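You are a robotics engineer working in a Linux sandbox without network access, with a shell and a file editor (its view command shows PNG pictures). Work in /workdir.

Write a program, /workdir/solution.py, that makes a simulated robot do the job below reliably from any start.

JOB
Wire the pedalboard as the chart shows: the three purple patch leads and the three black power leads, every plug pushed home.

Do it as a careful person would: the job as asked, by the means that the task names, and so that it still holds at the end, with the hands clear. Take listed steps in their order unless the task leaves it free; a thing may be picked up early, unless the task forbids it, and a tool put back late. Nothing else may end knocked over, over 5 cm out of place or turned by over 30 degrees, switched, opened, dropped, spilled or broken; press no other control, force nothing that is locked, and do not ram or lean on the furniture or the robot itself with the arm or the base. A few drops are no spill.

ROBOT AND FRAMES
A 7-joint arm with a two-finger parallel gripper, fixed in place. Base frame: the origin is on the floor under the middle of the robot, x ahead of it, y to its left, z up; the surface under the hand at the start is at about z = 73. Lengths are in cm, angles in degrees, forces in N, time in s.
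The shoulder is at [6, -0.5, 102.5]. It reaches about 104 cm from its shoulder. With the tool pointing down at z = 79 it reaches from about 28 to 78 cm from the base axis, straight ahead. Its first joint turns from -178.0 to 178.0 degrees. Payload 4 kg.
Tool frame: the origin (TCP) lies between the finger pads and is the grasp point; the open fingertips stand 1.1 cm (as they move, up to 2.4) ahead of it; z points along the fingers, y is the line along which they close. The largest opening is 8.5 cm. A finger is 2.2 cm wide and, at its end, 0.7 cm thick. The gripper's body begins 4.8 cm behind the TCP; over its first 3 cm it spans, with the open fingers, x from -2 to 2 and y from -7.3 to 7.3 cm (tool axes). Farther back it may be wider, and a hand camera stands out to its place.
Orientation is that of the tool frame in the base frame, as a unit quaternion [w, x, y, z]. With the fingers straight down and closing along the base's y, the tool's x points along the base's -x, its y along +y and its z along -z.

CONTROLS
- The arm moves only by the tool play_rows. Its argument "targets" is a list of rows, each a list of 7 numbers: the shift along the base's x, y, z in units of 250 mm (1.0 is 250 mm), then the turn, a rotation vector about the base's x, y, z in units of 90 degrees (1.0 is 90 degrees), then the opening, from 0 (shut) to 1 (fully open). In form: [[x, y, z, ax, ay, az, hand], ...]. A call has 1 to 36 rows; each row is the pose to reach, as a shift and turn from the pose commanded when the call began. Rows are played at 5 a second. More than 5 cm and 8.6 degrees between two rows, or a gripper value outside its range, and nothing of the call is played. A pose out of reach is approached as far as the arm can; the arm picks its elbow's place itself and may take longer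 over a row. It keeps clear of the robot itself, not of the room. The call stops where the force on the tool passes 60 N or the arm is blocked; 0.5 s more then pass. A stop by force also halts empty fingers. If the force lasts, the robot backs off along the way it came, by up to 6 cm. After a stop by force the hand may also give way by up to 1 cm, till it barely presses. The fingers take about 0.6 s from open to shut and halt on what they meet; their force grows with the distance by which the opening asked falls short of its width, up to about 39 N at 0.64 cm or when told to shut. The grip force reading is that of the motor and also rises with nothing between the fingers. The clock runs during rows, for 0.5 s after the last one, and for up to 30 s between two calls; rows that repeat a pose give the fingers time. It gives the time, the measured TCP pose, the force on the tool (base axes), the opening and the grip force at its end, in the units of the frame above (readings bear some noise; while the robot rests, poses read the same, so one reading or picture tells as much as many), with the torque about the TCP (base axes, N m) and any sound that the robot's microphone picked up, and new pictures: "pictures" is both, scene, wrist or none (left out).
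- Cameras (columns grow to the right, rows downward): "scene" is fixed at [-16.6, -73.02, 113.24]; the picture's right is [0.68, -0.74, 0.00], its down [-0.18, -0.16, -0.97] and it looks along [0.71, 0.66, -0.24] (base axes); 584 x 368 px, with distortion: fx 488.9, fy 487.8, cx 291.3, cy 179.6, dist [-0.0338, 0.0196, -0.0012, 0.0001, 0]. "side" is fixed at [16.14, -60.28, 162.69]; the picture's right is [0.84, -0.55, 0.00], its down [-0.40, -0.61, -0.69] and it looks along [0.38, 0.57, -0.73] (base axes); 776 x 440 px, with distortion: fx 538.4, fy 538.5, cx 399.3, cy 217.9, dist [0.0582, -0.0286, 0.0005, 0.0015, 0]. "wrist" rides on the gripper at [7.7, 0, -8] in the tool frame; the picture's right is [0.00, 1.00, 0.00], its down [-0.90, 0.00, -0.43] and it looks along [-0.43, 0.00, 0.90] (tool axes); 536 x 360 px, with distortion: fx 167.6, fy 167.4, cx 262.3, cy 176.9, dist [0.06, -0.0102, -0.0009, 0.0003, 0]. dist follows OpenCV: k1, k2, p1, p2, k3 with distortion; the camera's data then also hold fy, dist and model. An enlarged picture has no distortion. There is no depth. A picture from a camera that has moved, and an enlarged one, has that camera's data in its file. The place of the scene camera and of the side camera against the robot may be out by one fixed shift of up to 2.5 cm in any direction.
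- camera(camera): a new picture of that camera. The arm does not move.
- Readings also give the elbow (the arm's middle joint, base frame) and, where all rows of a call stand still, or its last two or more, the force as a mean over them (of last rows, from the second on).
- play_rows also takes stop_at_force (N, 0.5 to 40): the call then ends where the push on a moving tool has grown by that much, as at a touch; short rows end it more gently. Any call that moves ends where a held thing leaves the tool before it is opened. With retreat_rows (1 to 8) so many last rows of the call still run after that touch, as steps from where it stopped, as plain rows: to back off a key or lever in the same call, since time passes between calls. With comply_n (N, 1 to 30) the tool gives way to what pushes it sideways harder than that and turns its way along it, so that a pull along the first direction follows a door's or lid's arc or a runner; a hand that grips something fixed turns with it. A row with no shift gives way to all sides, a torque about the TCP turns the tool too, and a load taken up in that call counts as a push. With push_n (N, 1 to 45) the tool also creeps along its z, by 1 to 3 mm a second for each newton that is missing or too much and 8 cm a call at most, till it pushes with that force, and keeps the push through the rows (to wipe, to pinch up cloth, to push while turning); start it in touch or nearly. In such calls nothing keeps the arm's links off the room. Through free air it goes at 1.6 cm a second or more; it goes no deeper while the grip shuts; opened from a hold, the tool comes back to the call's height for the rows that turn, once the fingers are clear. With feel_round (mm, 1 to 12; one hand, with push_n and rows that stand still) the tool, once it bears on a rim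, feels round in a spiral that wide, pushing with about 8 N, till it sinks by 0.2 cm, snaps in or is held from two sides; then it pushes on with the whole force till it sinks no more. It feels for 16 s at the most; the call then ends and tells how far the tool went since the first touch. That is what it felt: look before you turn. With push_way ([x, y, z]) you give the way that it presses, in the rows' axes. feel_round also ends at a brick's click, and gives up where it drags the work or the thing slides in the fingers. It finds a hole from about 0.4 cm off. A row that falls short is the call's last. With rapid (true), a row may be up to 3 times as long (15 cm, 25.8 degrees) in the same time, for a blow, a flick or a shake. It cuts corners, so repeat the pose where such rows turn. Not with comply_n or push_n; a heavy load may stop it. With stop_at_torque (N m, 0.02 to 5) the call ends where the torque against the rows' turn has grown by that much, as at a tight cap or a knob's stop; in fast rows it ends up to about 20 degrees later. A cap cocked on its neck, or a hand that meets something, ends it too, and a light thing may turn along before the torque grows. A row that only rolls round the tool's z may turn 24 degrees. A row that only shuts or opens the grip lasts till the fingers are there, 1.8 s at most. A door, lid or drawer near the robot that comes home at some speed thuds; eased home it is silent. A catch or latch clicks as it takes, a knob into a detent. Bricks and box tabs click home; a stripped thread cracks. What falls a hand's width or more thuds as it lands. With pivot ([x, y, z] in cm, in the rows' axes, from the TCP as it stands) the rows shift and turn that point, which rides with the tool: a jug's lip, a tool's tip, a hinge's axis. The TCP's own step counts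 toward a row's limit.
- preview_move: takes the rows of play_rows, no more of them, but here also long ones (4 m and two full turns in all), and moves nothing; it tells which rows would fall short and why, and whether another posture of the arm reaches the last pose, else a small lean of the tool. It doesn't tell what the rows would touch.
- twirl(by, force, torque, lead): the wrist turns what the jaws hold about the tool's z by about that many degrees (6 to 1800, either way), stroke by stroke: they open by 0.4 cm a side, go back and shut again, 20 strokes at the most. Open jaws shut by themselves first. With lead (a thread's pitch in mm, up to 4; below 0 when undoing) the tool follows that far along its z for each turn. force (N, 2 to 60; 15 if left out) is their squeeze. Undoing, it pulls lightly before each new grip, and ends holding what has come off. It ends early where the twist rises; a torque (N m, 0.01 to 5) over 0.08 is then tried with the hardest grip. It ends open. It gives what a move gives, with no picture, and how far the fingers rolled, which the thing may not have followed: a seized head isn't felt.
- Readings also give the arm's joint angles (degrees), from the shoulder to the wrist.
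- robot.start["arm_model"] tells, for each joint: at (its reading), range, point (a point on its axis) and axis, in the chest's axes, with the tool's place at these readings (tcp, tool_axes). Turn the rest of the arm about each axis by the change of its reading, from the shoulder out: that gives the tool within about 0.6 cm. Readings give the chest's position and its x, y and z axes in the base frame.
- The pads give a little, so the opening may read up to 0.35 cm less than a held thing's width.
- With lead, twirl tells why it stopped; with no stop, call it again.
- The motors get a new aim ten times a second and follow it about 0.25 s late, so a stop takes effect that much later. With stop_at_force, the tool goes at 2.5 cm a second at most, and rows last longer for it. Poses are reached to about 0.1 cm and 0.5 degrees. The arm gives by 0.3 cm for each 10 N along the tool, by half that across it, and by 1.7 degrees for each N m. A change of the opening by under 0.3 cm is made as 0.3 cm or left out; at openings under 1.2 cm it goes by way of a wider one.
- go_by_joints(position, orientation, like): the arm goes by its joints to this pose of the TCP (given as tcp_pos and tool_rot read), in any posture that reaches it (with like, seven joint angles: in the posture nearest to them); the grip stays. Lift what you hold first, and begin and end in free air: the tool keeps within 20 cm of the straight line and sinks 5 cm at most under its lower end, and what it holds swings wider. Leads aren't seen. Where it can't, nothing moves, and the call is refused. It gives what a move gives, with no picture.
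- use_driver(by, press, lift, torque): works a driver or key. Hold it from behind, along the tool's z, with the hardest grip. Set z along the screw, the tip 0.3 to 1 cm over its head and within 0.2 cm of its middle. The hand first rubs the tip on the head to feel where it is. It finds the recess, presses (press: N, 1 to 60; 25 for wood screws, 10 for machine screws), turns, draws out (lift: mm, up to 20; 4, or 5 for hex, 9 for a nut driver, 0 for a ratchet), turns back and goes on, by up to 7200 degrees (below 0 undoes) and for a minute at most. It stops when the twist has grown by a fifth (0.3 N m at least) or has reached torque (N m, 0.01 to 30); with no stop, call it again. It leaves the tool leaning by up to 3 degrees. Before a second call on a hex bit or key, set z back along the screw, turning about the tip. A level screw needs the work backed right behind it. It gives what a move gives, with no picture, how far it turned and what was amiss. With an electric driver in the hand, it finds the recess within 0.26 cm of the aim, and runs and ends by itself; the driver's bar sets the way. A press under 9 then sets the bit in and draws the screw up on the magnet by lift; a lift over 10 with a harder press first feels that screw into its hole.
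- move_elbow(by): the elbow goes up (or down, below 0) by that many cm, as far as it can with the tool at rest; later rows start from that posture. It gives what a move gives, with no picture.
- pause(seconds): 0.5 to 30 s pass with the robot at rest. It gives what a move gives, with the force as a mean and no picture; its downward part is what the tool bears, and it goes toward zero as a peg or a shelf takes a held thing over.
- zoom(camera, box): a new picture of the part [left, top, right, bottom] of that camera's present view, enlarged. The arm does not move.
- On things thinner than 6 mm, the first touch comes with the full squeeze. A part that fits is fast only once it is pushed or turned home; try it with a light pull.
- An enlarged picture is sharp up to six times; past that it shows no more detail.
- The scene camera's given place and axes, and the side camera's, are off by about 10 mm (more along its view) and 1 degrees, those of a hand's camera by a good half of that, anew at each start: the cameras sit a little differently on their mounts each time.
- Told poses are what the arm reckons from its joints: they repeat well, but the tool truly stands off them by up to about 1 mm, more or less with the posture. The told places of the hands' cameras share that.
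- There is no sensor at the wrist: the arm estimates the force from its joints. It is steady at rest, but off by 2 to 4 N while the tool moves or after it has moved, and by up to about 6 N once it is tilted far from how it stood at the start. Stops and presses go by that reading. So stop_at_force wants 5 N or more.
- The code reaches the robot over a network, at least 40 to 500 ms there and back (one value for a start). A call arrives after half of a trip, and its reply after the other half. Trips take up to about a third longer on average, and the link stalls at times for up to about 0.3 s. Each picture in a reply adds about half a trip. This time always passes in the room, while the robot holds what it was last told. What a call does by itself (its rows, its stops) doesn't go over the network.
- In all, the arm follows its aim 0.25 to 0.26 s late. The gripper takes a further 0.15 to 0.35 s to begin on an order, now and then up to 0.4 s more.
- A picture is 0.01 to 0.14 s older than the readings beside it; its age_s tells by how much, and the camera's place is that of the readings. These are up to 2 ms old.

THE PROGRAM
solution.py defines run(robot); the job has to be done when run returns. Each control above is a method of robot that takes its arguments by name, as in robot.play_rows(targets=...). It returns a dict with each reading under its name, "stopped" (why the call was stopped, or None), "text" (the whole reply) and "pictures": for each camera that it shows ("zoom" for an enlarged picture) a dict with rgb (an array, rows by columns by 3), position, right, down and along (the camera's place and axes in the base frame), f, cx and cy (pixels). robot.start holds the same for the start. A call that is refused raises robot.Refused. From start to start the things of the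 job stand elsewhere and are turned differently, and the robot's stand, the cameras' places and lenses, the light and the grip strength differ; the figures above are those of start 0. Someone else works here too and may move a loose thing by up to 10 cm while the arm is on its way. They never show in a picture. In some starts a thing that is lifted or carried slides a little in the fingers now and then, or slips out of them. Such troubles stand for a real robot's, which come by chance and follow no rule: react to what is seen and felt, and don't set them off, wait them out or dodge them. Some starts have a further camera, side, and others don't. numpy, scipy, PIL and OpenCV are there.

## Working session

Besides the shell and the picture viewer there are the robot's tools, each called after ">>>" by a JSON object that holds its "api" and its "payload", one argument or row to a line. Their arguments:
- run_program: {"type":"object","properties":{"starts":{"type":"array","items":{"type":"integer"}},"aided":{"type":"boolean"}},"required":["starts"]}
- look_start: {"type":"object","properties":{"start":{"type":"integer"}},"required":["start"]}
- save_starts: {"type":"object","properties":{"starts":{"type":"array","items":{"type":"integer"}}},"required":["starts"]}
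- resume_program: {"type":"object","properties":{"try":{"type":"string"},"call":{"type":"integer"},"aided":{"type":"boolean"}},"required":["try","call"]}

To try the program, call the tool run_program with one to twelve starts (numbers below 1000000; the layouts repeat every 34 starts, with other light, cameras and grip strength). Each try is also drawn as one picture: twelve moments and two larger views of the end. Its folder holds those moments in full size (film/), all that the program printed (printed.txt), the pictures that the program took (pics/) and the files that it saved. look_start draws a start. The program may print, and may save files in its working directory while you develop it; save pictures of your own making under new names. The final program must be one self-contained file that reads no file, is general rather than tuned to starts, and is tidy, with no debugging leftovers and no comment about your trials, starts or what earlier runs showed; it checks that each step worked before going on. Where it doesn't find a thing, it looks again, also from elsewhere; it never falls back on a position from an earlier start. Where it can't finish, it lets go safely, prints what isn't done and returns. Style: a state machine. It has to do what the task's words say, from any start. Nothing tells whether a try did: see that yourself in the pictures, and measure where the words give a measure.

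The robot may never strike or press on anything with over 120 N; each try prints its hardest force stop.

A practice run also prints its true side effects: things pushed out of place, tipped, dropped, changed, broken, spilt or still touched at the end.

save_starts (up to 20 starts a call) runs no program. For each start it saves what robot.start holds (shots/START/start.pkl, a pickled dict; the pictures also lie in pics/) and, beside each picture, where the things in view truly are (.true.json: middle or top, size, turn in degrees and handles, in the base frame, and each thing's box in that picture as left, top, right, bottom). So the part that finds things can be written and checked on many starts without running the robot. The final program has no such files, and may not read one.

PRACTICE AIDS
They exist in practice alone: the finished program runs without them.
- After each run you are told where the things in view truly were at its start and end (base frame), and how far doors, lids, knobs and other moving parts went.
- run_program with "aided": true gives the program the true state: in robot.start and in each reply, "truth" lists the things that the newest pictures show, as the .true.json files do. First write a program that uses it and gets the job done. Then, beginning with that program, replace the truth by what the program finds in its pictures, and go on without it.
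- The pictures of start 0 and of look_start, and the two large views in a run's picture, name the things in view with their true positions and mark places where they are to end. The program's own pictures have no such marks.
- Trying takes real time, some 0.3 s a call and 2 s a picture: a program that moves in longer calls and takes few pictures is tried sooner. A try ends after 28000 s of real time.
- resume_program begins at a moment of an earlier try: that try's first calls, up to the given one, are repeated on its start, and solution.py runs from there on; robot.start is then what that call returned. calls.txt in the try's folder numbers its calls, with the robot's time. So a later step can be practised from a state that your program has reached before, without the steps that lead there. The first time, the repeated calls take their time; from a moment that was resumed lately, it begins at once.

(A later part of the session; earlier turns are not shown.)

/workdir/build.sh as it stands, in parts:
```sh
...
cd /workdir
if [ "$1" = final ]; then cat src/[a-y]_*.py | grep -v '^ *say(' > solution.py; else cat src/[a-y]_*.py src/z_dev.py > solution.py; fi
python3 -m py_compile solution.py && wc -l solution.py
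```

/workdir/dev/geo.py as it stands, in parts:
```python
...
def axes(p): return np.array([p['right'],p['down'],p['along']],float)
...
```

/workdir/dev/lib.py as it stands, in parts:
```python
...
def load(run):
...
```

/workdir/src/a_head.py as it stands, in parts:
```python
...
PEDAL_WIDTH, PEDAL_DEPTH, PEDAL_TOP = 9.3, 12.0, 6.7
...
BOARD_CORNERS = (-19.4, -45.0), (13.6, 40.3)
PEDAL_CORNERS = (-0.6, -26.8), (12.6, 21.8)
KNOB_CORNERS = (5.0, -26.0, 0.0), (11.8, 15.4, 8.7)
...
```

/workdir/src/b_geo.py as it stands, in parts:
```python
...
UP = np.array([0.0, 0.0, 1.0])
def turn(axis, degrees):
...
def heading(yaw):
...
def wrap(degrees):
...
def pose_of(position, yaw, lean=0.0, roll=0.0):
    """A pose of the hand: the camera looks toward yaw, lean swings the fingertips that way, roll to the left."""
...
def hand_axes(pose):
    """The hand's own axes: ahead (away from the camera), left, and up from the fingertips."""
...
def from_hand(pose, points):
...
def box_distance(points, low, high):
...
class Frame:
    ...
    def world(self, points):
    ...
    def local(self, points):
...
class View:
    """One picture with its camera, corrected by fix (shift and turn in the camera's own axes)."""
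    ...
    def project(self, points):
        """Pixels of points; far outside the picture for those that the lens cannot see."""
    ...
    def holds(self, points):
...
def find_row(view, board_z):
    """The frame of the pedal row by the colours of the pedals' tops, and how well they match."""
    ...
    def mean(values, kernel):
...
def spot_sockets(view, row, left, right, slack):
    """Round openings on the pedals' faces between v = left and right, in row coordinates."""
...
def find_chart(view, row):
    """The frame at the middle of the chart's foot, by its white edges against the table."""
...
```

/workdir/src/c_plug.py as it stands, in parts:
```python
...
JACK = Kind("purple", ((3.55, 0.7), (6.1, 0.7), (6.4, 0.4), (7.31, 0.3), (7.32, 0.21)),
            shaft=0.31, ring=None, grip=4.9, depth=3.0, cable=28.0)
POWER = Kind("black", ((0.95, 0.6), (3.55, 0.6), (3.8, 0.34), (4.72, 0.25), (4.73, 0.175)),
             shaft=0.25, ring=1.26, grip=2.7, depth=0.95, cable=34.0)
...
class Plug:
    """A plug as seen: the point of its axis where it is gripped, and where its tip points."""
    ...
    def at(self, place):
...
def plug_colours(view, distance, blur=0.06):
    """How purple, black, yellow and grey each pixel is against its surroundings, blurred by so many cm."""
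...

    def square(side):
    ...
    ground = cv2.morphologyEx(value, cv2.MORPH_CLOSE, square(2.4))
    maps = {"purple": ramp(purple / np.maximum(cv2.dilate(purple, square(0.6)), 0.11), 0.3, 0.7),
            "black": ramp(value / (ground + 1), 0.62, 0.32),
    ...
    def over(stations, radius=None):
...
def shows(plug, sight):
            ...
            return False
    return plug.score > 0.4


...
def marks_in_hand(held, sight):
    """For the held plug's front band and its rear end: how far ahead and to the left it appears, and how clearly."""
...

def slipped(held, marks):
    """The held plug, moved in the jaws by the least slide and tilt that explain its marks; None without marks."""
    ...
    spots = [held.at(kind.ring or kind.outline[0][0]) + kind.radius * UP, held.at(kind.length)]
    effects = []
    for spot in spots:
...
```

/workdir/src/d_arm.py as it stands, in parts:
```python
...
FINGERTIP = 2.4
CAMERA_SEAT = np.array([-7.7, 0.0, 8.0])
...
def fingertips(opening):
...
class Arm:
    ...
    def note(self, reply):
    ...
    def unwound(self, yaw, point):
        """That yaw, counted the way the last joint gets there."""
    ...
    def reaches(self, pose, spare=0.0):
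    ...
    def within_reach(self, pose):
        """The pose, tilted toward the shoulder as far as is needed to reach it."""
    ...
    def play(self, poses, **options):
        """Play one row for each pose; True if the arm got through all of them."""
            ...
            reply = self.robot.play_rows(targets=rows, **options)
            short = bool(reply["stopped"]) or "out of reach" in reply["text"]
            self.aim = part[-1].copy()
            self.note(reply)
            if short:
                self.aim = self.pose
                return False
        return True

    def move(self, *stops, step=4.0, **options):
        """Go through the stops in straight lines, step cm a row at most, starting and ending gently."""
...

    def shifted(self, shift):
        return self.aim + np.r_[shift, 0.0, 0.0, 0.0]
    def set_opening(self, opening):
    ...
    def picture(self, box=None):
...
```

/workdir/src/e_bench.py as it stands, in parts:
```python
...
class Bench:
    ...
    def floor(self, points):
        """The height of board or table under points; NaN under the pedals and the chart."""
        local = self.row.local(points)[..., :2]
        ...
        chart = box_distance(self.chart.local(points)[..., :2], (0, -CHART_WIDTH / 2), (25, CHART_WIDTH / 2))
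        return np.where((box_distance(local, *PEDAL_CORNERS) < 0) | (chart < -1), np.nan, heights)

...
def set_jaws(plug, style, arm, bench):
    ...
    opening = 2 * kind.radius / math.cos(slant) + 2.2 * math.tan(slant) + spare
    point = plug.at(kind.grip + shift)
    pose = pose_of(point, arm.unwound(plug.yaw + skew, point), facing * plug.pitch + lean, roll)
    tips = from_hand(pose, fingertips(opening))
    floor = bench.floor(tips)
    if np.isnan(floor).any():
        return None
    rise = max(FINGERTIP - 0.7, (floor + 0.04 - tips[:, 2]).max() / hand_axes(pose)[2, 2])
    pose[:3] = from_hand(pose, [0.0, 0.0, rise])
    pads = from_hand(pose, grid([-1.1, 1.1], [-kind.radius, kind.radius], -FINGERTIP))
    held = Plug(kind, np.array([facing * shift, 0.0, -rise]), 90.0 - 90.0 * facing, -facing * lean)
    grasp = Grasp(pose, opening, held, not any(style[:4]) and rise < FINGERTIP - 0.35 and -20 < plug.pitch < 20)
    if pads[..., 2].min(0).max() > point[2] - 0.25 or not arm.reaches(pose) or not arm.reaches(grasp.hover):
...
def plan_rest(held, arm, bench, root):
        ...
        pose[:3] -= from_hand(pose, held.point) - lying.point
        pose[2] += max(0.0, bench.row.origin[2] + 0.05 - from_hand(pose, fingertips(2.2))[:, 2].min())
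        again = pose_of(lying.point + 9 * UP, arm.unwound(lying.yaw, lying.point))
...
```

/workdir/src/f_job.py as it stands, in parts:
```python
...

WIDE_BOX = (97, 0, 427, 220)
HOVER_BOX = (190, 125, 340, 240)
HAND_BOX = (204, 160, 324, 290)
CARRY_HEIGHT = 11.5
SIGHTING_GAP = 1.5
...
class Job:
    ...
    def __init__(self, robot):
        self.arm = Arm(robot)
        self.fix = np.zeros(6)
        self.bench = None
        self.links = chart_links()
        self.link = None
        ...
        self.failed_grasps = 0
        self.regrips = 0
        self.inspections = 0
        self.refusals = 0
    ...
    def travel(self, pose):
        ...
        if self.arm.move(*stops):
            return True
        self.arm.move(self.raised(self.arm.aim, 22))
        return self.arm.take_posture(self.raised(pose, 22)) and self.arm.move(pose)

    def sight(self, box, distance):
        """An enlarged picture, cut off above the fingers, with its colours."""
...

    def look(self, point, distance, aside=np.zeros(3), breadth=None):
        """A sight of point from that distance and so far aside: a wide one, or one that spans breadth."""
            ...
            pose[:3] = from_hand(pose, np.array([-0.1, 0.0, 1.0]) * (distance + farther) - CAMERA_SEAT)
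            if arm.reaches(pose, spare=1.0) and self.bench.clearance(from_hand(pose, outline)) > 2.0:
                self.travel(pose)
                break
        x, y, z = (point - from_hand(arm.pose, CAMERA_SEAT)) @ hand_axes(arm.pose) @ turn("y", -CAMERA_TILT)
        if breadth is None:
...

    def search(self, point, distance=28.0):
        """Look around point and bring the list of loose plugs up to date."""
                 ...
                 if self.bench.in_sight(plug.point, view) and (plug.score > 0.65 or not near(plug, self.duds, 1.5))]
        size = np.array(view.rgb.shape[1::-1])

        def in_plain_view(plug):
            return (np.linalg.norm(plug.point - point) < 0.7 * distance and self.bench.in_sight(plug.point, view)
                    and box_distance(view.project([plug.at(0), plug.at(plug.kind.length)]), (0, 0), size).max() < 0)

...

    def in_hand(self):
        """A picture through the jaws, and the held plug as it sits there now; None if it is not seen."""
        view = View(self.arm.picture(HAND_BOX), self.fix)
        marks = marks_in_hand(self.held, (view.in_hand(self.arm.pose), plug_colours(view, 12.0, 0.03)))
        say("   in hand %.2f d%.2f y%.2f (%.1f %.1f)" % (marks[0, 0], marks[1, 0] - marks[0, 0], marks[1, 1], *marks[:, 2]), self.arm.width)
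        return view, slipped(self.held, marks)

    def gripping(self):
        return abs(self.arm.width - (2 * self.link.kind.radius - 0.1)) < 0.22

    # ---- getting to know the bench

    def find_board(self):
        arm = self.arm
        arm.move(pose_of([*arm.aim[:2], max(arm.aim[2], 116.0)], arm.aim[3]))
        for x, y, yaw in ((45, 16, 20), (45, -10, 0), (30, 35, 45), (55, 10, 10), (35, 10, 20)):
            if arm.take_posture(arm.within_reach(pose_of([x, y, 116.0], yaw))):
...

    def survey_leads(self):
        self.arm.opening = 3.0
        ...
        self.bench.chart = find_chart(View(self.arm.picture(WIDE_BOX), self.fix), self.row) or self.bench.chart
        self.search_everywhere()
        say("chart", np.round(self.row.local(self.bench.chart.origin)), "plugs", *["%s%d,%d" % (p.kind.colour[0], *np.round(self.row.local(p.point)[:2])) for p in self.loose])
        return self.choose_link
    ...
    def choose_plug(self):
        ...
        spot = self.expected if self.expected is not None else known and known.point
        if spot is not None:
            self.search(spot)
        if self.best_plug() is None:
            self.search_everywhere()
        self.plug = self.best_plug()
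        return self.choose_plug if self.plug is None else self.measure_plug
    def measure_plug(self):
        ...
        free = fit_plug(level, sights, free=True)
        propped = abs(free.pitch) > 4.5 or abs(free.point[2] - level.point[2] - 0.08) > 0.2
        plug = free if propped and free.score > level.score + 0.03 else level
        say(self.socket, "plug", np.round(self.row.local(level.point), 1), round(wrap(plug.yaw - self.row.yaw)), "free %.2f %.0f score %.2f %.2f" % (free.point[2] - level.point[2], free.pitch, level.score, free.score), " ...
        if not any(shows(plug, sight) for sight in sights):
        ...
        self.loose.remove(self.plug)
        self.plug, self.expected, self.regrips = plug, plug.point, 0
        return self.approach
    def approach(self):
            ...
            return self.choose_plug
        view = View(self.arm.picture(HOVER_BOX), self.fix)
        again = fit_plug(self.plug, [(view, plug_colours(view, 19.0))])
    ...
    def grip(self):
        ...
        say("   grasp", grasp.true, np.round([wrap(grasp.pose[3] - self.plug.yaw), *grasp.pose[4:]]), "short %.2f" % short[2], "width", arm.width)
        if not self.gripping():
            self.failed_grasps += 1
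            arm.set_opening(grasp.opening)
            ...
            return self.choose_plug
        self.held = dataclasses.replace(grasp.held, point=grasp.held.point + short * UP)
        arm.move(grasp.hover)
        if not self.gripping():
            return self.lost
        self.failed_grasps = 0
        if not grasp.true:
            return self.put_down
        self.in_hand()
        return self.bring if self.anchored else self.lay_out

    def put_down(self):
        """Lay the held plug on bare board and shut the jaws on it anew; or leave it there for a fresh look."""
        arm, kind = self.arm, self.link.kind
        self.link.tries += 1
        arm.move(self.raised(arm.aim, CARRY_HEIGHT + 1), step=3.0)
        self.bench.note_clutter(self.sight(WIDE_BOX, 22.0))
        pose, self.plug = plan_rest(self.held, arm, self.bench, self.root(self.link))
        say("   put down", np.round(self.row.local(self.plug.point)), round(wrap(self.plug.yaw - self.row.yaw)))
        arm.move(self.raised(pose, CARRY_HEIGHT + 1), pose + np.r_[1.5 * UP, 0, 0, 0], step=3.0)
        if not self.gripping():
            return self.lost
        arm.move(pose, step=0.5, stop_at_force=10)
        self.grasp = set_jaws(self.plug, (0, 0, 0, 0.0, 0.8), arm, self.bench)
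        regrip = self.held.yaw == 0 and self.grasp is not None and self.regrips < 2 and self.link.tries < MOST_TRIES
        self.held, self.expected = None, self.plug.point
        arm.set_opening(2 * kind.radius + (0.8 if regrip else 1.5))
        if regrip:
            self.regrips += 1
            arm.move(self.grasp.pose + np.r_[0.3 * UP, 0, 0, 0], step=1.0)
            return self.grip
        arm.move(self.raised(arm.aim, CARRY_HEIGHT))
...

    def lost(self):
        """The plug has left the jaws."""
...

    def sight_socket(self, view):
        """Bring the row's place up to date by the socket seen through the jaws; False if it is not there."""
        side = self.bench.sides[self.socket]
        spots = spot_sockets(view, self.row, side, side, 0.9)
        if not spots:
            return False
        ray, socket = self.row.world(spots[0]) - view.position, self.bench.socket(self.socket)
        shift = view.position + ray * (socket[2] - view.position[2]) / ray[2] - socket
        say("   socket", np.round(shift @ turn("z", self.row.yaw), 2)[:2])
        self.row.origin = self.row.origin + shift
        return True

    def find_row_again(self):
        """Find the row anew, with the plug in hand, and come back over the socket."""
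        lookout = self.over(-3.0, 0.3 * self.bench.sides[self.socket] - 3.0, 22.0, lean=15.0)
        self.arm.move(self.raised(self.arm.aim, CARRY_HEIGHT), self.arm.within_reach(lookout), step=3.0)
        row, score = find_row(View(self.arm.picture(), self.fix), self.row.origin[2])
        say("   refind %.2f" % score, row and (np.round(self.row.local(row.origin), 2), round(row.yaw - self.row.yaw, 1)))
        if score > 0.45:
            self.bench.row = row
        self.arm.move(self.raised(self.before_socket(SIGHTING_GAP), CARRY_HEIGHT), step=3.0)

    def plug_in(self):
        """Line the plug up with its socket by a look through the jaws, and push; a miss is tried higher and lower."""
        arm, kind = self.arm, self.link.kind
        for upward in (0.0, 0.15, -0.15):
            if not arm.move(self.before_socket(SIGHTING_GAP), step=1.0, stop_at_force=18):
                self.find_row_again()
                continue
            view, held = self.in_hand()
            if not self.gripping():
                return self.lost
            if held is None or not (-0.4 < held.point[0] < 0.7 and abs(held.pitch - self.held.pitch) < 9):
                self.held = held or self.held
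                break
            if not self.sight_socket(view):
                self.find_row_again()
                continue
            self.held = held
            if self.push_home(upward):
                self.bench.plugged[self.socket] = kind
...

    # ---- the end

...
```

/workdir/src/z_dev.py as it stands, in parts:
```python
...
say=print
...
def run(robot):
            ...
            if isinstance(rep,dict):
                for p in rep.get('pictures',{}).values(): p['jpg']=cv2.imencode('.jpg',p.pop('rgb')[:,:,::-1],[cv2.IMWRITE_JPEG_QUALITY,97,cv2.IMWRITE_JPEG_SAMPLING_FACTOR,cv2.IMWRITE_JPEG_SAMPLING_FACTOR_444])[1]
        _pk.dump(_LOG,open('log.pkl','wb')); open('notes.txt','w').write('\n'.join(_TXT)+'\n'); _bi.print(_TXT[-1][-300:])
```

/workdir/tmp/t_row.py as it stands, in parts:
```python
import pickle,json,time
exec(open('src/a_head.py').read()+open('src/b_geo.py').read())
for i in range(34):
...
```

View /workdir/tmp/show.png

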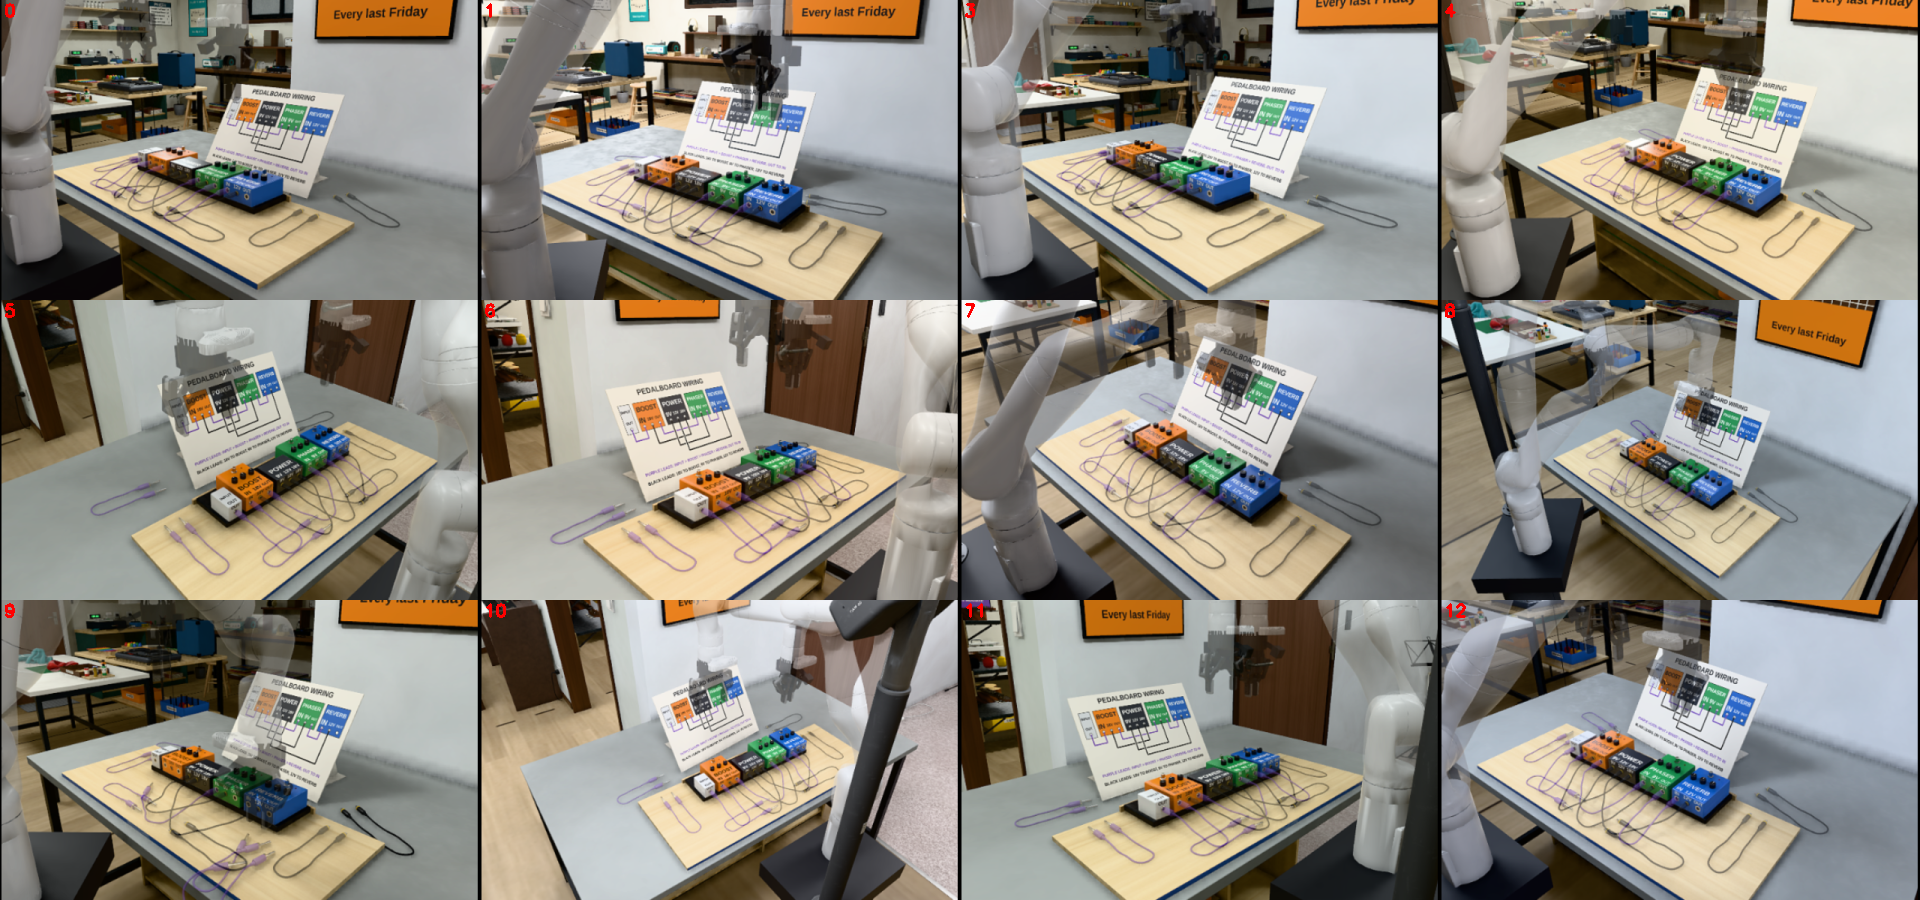

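```bash
cd /workdir && python3 - <<'EOF'
import sys; sys.path.insert(0,'/workdir/tmp')
from ed import *
sub('c_plug.py','np.maximum(cv2.dilate(purple, square(0.6)), 0.11)','np.clip(cv2.dilate(purple, square(0.6)), 0.11, 0.17)')
sub('c_plug.py','    return plug.score > 0.4\n','    return plug.score > 0.45\n')
cut('c_plug.py','def slipped(','    effects = []','''def clear_marks(marks):
    return marks[:, 2] > (0.3, 0.6)


def slipped(held, marks):
    """The held plug, moved in the jaws by the least slide and tilt that explain its marks; None without marks."""
    kind, clear = held.kind, clear_marks(marks)
    if not clear.any():
        return None
    spots = [held.at(kind.ring or kind.outline[0][0]) + kind.radius * UP, held.at(kind.length)]
''')
# bench
sub('e_bench.py','''        return np.where((box_distance(local, *PEDAL_CORNERS) < 0) | (chart < -1), np.nan, heights)''',
'''        taken = (box_distance(local, *PEDAL_CORNERS) < 0) | (chart < -1) | (box_distance(local, *TABLE_CORNERS) > 0)
        return np.where(taken, np.nan, heights)''')
sub('e_bench.py','NaN under the pedals and the chart.','NaN under the pedals and the chart, and off the table.')
sub('a_head.py','PEDAL_CORNERS =','TABLE_CORNERS = (-21.0, -62.0), (48.0, 58.0)\nPEDAL_CORNERS =')
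cut('e_bench.py','    point = plug.at(kind.grip + shift)','    pads = from_hand','''    point = plug.at(kind.grip + shift)
    pose = pose_of(point, arm.unwound(plug.yaw + skew, point), facing * plug.pitch + lean, roll)
    low_corner = np.array([np.clip(-lean / 45, -0.55, 0.55), 0.0, 0.0])
    pose[:3] = from_hand(pose, -low_corner)
    tips = from_hand(pose, fingertips(opening))
    floor = bench.floor(tips)
    if np.isnan(floor).any():
        return None
    rise = max(FINGERTIP - 0.7, (floor + 0.04 - tips[:, 2]).max() / hand_axes(pose)[2, 2])
    pose[:3] = from_hand(pose, [0.0, 0.0, rise])
''')
sub('e_bench.py','held = Plug(kind, np.array([facing * shift, 0.0, -rise]),','held = Plug(kind, low_corner + [facing * shift, 0.0, -rise],')
sub('e_bench.py','''        pose[2] += max(0.0, bench.row.origin[2] + 0.05 - from_hand(pose, fingertips(2.2))[:, 2].min())''','''        pose[2] += max(0.0, bench.row.origin[2] + 0.05 - from_hand(pose, fingertips(2.8))[:, 2].min())''')
# arm
cut('d_arm.py','            short = bool(reply["stopped"])','        return True\n\n    def move','''            self.aim = part[-1].copy()
            self.note(reply)
            error = np.abs(self.pose - self.aim)
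            if reply["stopped"] or "out of reach" in reply["text"] and (error[:3].max() > 0.3 or error[3:].max() > 2):
                self.aim = self.pose
                return False
''')
sub('d_arm.py','''    def shifted(self, shift):''','''    def settle(self):
        self.note(self.robot.pause(seconds=0.5))
        self.aim = self.pose

    def shifted(self, shift):''')
# job
sub('f_job.py','''WIDE_BOX = (97, 0, 427, 220)
HOVER_BOX = (190, 125, 340, 240)
HAND_BOX = (204, 160, 324, 290)
''','''WIDE_BOX = (97, 0, 427, 220)
''')
sub('f_job.py','''        self.regrips = 0
''','''        self.mark_gaps = {JACK: [], POWER: []}
''')
sub('f_job.py','''        self.fix = np.zeros(6)
''','''        self.fix = np.zeros(6)
        self.first_pose = self.arm.pose
''')
cut('f_job.py','    def sight(self, box, distance):','    def look(','''    def box_around(self, *points):
        """The part of the wrist camera's view that spans these points, given in the hand's axes."""
        lens = View(self.arm.robot.start["pictures"]["wrist"], self.fix).in_hand(self.first_pose)
        pixels = lens.project(points)
        half = min(np.ptp(pixels[:, 1]) / 2, 85.0) * np.array([1.5, 1.0])
        middle = np.clip(pixels.mean(0), half, lens.rgb.shape[1::-1] - half)
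        return *(middle - half), *(middle + half)

    def sight(self, box, distance):
        """An enlarged picture, cut off above the fingers, with its colours."""
        view = View(self.arm.picture(box), self.fix)
        fingers = view.project(from_hand(self.arm.pose, [-1.3, 0.0, -FINGERTIP]))
        view.rgb = view.rgb[:max(int(fingers[1]), 100)]
        return view, plug_colours(view, distance)

''')
cut('f_job.py','        x, y, z = (point - from_hand(arm.pose, CAMERA_SEAT))','    def search(','''        local = (point - arm.pose[:3]) @ hand_axes(arm.pose)
        box = WIDE_BOX if breadth is None else self.box_around(local - [breadth / 2, 0, 0], local + [breadth / 2, 0, 0])
        return self.sight(box, np.linalg.norm(local - CAMERA_SEAT))

''')
sub('f_job.py','arm.reaches(pose, spare=1.0) and self.bench.clearance(from_hand(pose, outline)) > 2.0','arm.reaches(pose, spare=1.5) and self.bench.clearance(from_hand(pose, outline)) > 2.0')
sub('f_job.py','''        size = np.array(view.rgb.shape[1::-1])
''','')
sub('f_job.py','''                    and box_distance(view.project([plug.at(0), plug.at(plug.kind.length)]), (0, 0), size).max() < 0)''','''                    and view.holds([plug.at(-0.5), plug.at(plug.kind.length + 0.5)]))''')
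cut('f_job.py','    def in_hand(self):','    def gripping','''    def in_hand(self):
        """A picture through the jaws, and the marks of the held plug in it."""
        self.arm.settle()
        view = View(self.arm.picture(self.box_around((-4.2, 0.0, -1.7), (9.0, 0.0, -1.7))), self.fix)
        return view, marks_in_hand(self.held, (view.in_hand(self.arm.pose), plug_colours(view, 12.0, 0.03)))

    def held_square(self):
        """Whether the plug just gripped lies in the jaws as planned; notes how its marks appear when it does."""
        marks = self.in_hand()[1]
        gap = marks[1, 0] - marks[0, 0]
        say("   gripped %.2f d%.2f y%.2f (%.1f %.1f)" % (marks[0, 0], gap, marks[1, 1], *marks[:, 2]), self.arm.width)
        if clear_marks(marks).all() and abs(gap) < 0.25 and self.plug.pitch == 0:
            self.mark_gaps[self.held.kind].append(gap)
        return np.abs(marks[clear_marks(marks), 0]).min(initial=1.0) < 0.5

''')
cut('f_job.py','    def survey_leads(self):','        self.search_everywhere()\n        say','''    def sight_chart(self):
        self.travel(self.arm.within_reach(self.over(2, -4, 30, lean=30)))
        self.bench.chart = find_chart(View(self.arm.picture(WIDE_BOX), self.fix), self.row) or self.bench.chart

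    def survey_leads(self):
        self.arm.opening = 3.0
        self.sight_chart()
''')
sub('f_job.py','''        if spot is not None:
            self.search(spot)
''','''        if spot is not None:
            if self.row.local(spot)[0] > PEDAL_DEPTH:
                self.sight_chart()
            self.search(spot)
''')
sub('f_job.py','''        propped = abs(free.pitch) > 4.5 or abs(free.point[2] - level.point[2] - 0.08) > 0.2
        plug = free if propped and free.score > level.score + 0.03 else level
''','''        propped = free.score > level.score + 0.13 and free.point[2] > level.point[2] and not self.partner(self.plug)
        plug = free if propped else level
''')
sub('f_job.py','self.plug, self.expected, self.regrips = plug, plug.point, 0','self.plug, self.expected = plug, plug.point')
sub('f_job.py','view = View(self.arm.picture(HOVER_BOX), self.fix)','view = View(self.arm.picture(self.box_around((-7.0, 0.0, -8.7), (7.0, 0.0, -8.7))), self.fix)')
cut('f_job.py','        if not self.gripping():\n            self.failed_grasps += 1','    def lost(','''        self.held = dataclasses.replace(grasp.held, point=grasp.held.point + short * UP)
        if not self.gripping() or grasp.true and not self.held_square():
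            self.held = None
            self.failed_grasps += 1
            arm.set_opening(grasp.opening)
            arm.move(grasp.hover)
            return self.choose_plug
        self.failed_grasps = 0
        arm.move(grasp.hover)
        if not self.gripping():
            return self.lost
        if not grasp.true:
            return self.put_down
        return self.bring if self.anchored else self.lay_out

    def put_down(self):
        """Lay the held plug on bare board, where it can be taken true."""
        arm = self.arm
        arm.move(self.raised(arm.aim, CARRY_HEIGHT + 1), step=3.0)
        self.bench.note_clutter(self.sight(WIDE_BOX, 22.0))
        pose, lying = plan_rest(self.held, arm, self.bench, self.root(self.link))
        say("   put down", np.round(self.row.local(lying.point)), round(wrap(lying.yaw - self.row.yaw)))
        arm.move(self.raised(pose, CARRY_HEIGHT + 1), pose + np.r_[1.5 * UP, 0, 0, 0], step=3.0)
        arm.move(pose, step=0.5, stop_at_force=10)
        arm.set_opening(2.8)
        arm.move(self.raised(arm.aim, CARRY_HEIGHT))
        self.held, self.expected = None, lying.point
        return self.choose_plug

''')
cut('f_job.py','    def sight_socket(self, view):','    # ---- the end','''    def sight_socket(self, view):
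        """Bring the row's place up to date by the socket seen through the jaws; True if it is about where it was."""
        side = self.bench.sides[self.socket]
        spots = spot_sockets(view, self.row, side, side, 0.9)
        if not spots:
            say("   NO SOCKET")
            return False
        ray, socket = self.row.world(spots[0]) - view.position, self.bench.socket(self.socket)
        shift = view.position + ray * (socket[2] - view.position[2]) / ray[2] - socket
        say("   socket", np.round(shift @ turn("z", self.row.yaw), 2)[:2])
        self.row.origin = self.row.origin + shift
        return np.linalg.norm(shift) < 0.55

    def check_row(self):
        """Look at the whole row with the plug in hand, follow it if it has moved, and come back over the socket."""
        lookout = self.over(-3.0, 0.3 * self.bench.sides[self.socket] - 3.0, 22.0, lean=15.0)
        self.arm.move(self.raised(self.arm.aim, CARRY_HEIGHT), self.arm.within_reach(lookout), step=3.0)
        row, score = find_row(View(self.arm.picture(), self.fix), self.row.origin[2])
        say("   refind %.2f" % score, row and (np.round(self.row.local(row.origin), 2), round(row.yaw - self.row.yaw, 1)))
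        if score > 0.45 and (np.linalg.norm(row.origin - self.row.origin) > 0.9 or abs(row.yaw - self.row.yaw) > 1.2):
            self.bench.row = row
        self.arm.move(self.raised(self.before_socket(SIGHTING_GAP), CARRY_HEIGHT), step=3.0)

    def line_up(self):
        """Bring the plug before its socket and sight both through the jaws; False if it is not fit to be pushed."""
        for last_look in (False, True):
            if self.arm.move(self.before_socket(SIGHTING_GAP), step=1.0, stop_at_force=18):
                view, marks = self.in_hand()
                marks[1, 0] -= np.median(self.mark_gaps[self.held.kind] or 0.0)
                say("   in hand %.2f d%.2f y%.2f (%.1f %.1f)" % (marks[0, 0], marks[1, 0] - marks[0, 0], marks[1, 1], *marks[:, 2]), self.arm.width)
                held = slipped(self.held, marks)
                if held is None or not self.gripping():
                    return False
                self.held = held
                if not (-0.4 < held.point[0] < 0.8 and abs(held.pitch) < 14):
                    return False
                if self.sight_socket(view) or last_look:
                    return True
            if not last_look:
                self.check_row()
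        return False

    def plug_in(self):
        """Push the plug into its socket; after a miss try higher or lower, whichever lets it in deeper."""
        arm, depths, notch = self.arm, {}, 0
        while notch is not None and self.line_up():
            home, depths[notch] = self.push_home(0.16 * notch)
            if home:
                self.bench.plugged[self.socket] = self.link.kind
                self.held = None
                arm.set_opening(arm.width + 0.7)
                arm.move(self.raised(arm.aim, CARRY_HEIGHT + 2), step=3.0)
                return self.choose_plug if self.open_ends(self.link) else self.choose_link
            best = max(depths, key=depths.get)
            notch = next((other for other in (best + 1, best - 1) if other not in depths and abs(other) < 4), None)
        return self.put_down if self.gripping() else self.lost

    def push_home(self, upward):
        """Feel the plug into the socket and push harder by steps till it snaps; gives whether it did, and how deep."""
        arm, kind = self.arm, self.link.kind
        ahead, face = np.r_[heading(self.row.yaw), 0, 0, 0], self.before_socket(0.0) + np.r_[upward * UP, 0, 0, 0]
        if not arm.move(face - 0.6 * ahead):
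            return False, -1.0
        rest, arm.sounds = arm.force.copy(), ""
        arm.play([face + ahead * depth for depth in np.arange(-0.3, kind.depth, 0.25)], stop_at_force=9)
        depth = (arm.pose - face) @ ahead
        say("   stop %.2f" % depth)
        hardest = 16.0 if self.link.tries < 6 else 24.0
        for lead in np.arange(0.55, 1.6, 0.2) if depth > kind.depth - 1.45 else ():
            way = kind.depth + lead - (arm.aim - face) @ ahead
            arm.play([arm.aim + ahead * step for step in np.linspace(0, way, 2 + int(4 * abs(way)))])
            depth, push = (arm.pose - face) @ ahead, (rest - arm.force) @ ahead[:3]
            say("   press %.2f %.0f %.0f" % (depth, push, arm.force[2] - rest[2]), arm.sounds.strip())
            if "snap" in arm.sounds or push > hardest or depth > kind.depth + 0.6:
                break
        home = "snap" in arm.sounds
        arm.play([arm.aim - ahead * ((arm.aim - arm.pose) @ ahead - 0.1)])
        if not home:
            say("   MISS")
            arm.move(face - SIGHTING_GAP * ahead, step=0.6)
        return home, depth

''')
sub('z_dev.py',"p['jpg']=cv2.imencode('.jpg',p.pop('rgb')","p['jpg']=cv2.imencode('.jpg',p.pop('rgb')")
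EOF
./build.sh; python3 tmp/t_hand2.py 014_start{0,1,5,6,12}; python3 tmp/t_det.py 014
cat > tmp/t_box.py <<'EOF'
import sys; sys.path.insert(0,'dev')
from lib import *
for n in (9,5,11,6):
    L,S,P,row=load(f'014_start{n}')
    class R: start=L[0][2]
    R.start['pictures']['wrist']['rgb']=np.zeros((360,536,3),np.uint8)
    j=Job(R); j.fix=S['fix']
    print(np.round(j.box_around((-4.2, 0.0, -1.7), (9.0, 0.0, -1.7))),np.round(j.box_around((-7.0, 0.0, -8.7), (7.0, 0.0, -8.7))),np.round(j.box_around((-13.0, 6.0, -14), (2.0, 6.0, -14))))
    p=[p for p in P if p['box'] and tuple(p['box'])==WIDE_BOX][3]; v=p['view']; print(v.project(from_hand(p['pose'],[-1.3,0,-2.4])),v.centre[1]+0.13*v.focal[1])
EOF
python3 tmp/t_box.py
```

```text
1409 solution.py
0 p f[-0.09 -0.06  0.01] d[0.07 0.08 0.12] s[0.8 0.9] b f[-0.09 -0.06  0.08] d[-0.1  -0.02  0.  ] s[0.53 1.14]
1 p f[-0.16 -0.07  0.11] d[0.01 0.04 0.06] s[0.65 0.96] b f[-0.1  -0.03  0.18] d[-0.25 -0.07 -0.01] s[0.67 1.07]
5 p f[-0.06 -0.02  0.03] d[-0.11  0.03  0.07] s[0.73 0.84] b f[-0.17 -0.05  0.02] d[-0.07 -0.04 -0.01] s[0.47 1.04]
6 p f[-0.09 -0.05 -0.01] d[-0.01  0.02  0.05] s[0.25 0.4 ] b f[-0.1  -0.01  0.12] d[-0.13 -0.05 -0.03] s[0.55 1.12]
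12 p f[-0.1  -0.01  0.14] d[-0.06 -0.01  0.05] s[0.33 0.7 ] b f[-0.02  0.09  0.35] d[-0.11 -0.1  -0.08] s[0.87 1.06]
014_start1 34 FALSE p[18. 32.] 0.87
014_start1 36 FALSE p[18. 32.] 0.95
purple 116 [0.52 0.85 0.91 1.01 1.07]
black 120 [0.5  0.7  0.76 0.8  0.84]
0.16693794443493798
[168. 171. 366. 303.] [177. 112. 354. 230.] [215.  43. 417. 177.]
[276.28 331.36] 321.368
[174. 162. 357. 284.] [180. 109. 348. 221.] [216.  42. 408. 171.]
[273.82 311.03] 321.368
[154. 149. 357. 284.] [168.  98. 348. 219.] [207.  31. 411. 167.]
[256.75 297.41] 321.368
[155. 156. 365. 296.] [167.  99. 354. 224.] [206.  28. 420. 170.]
[268.09 311.7 ] 321.368
```

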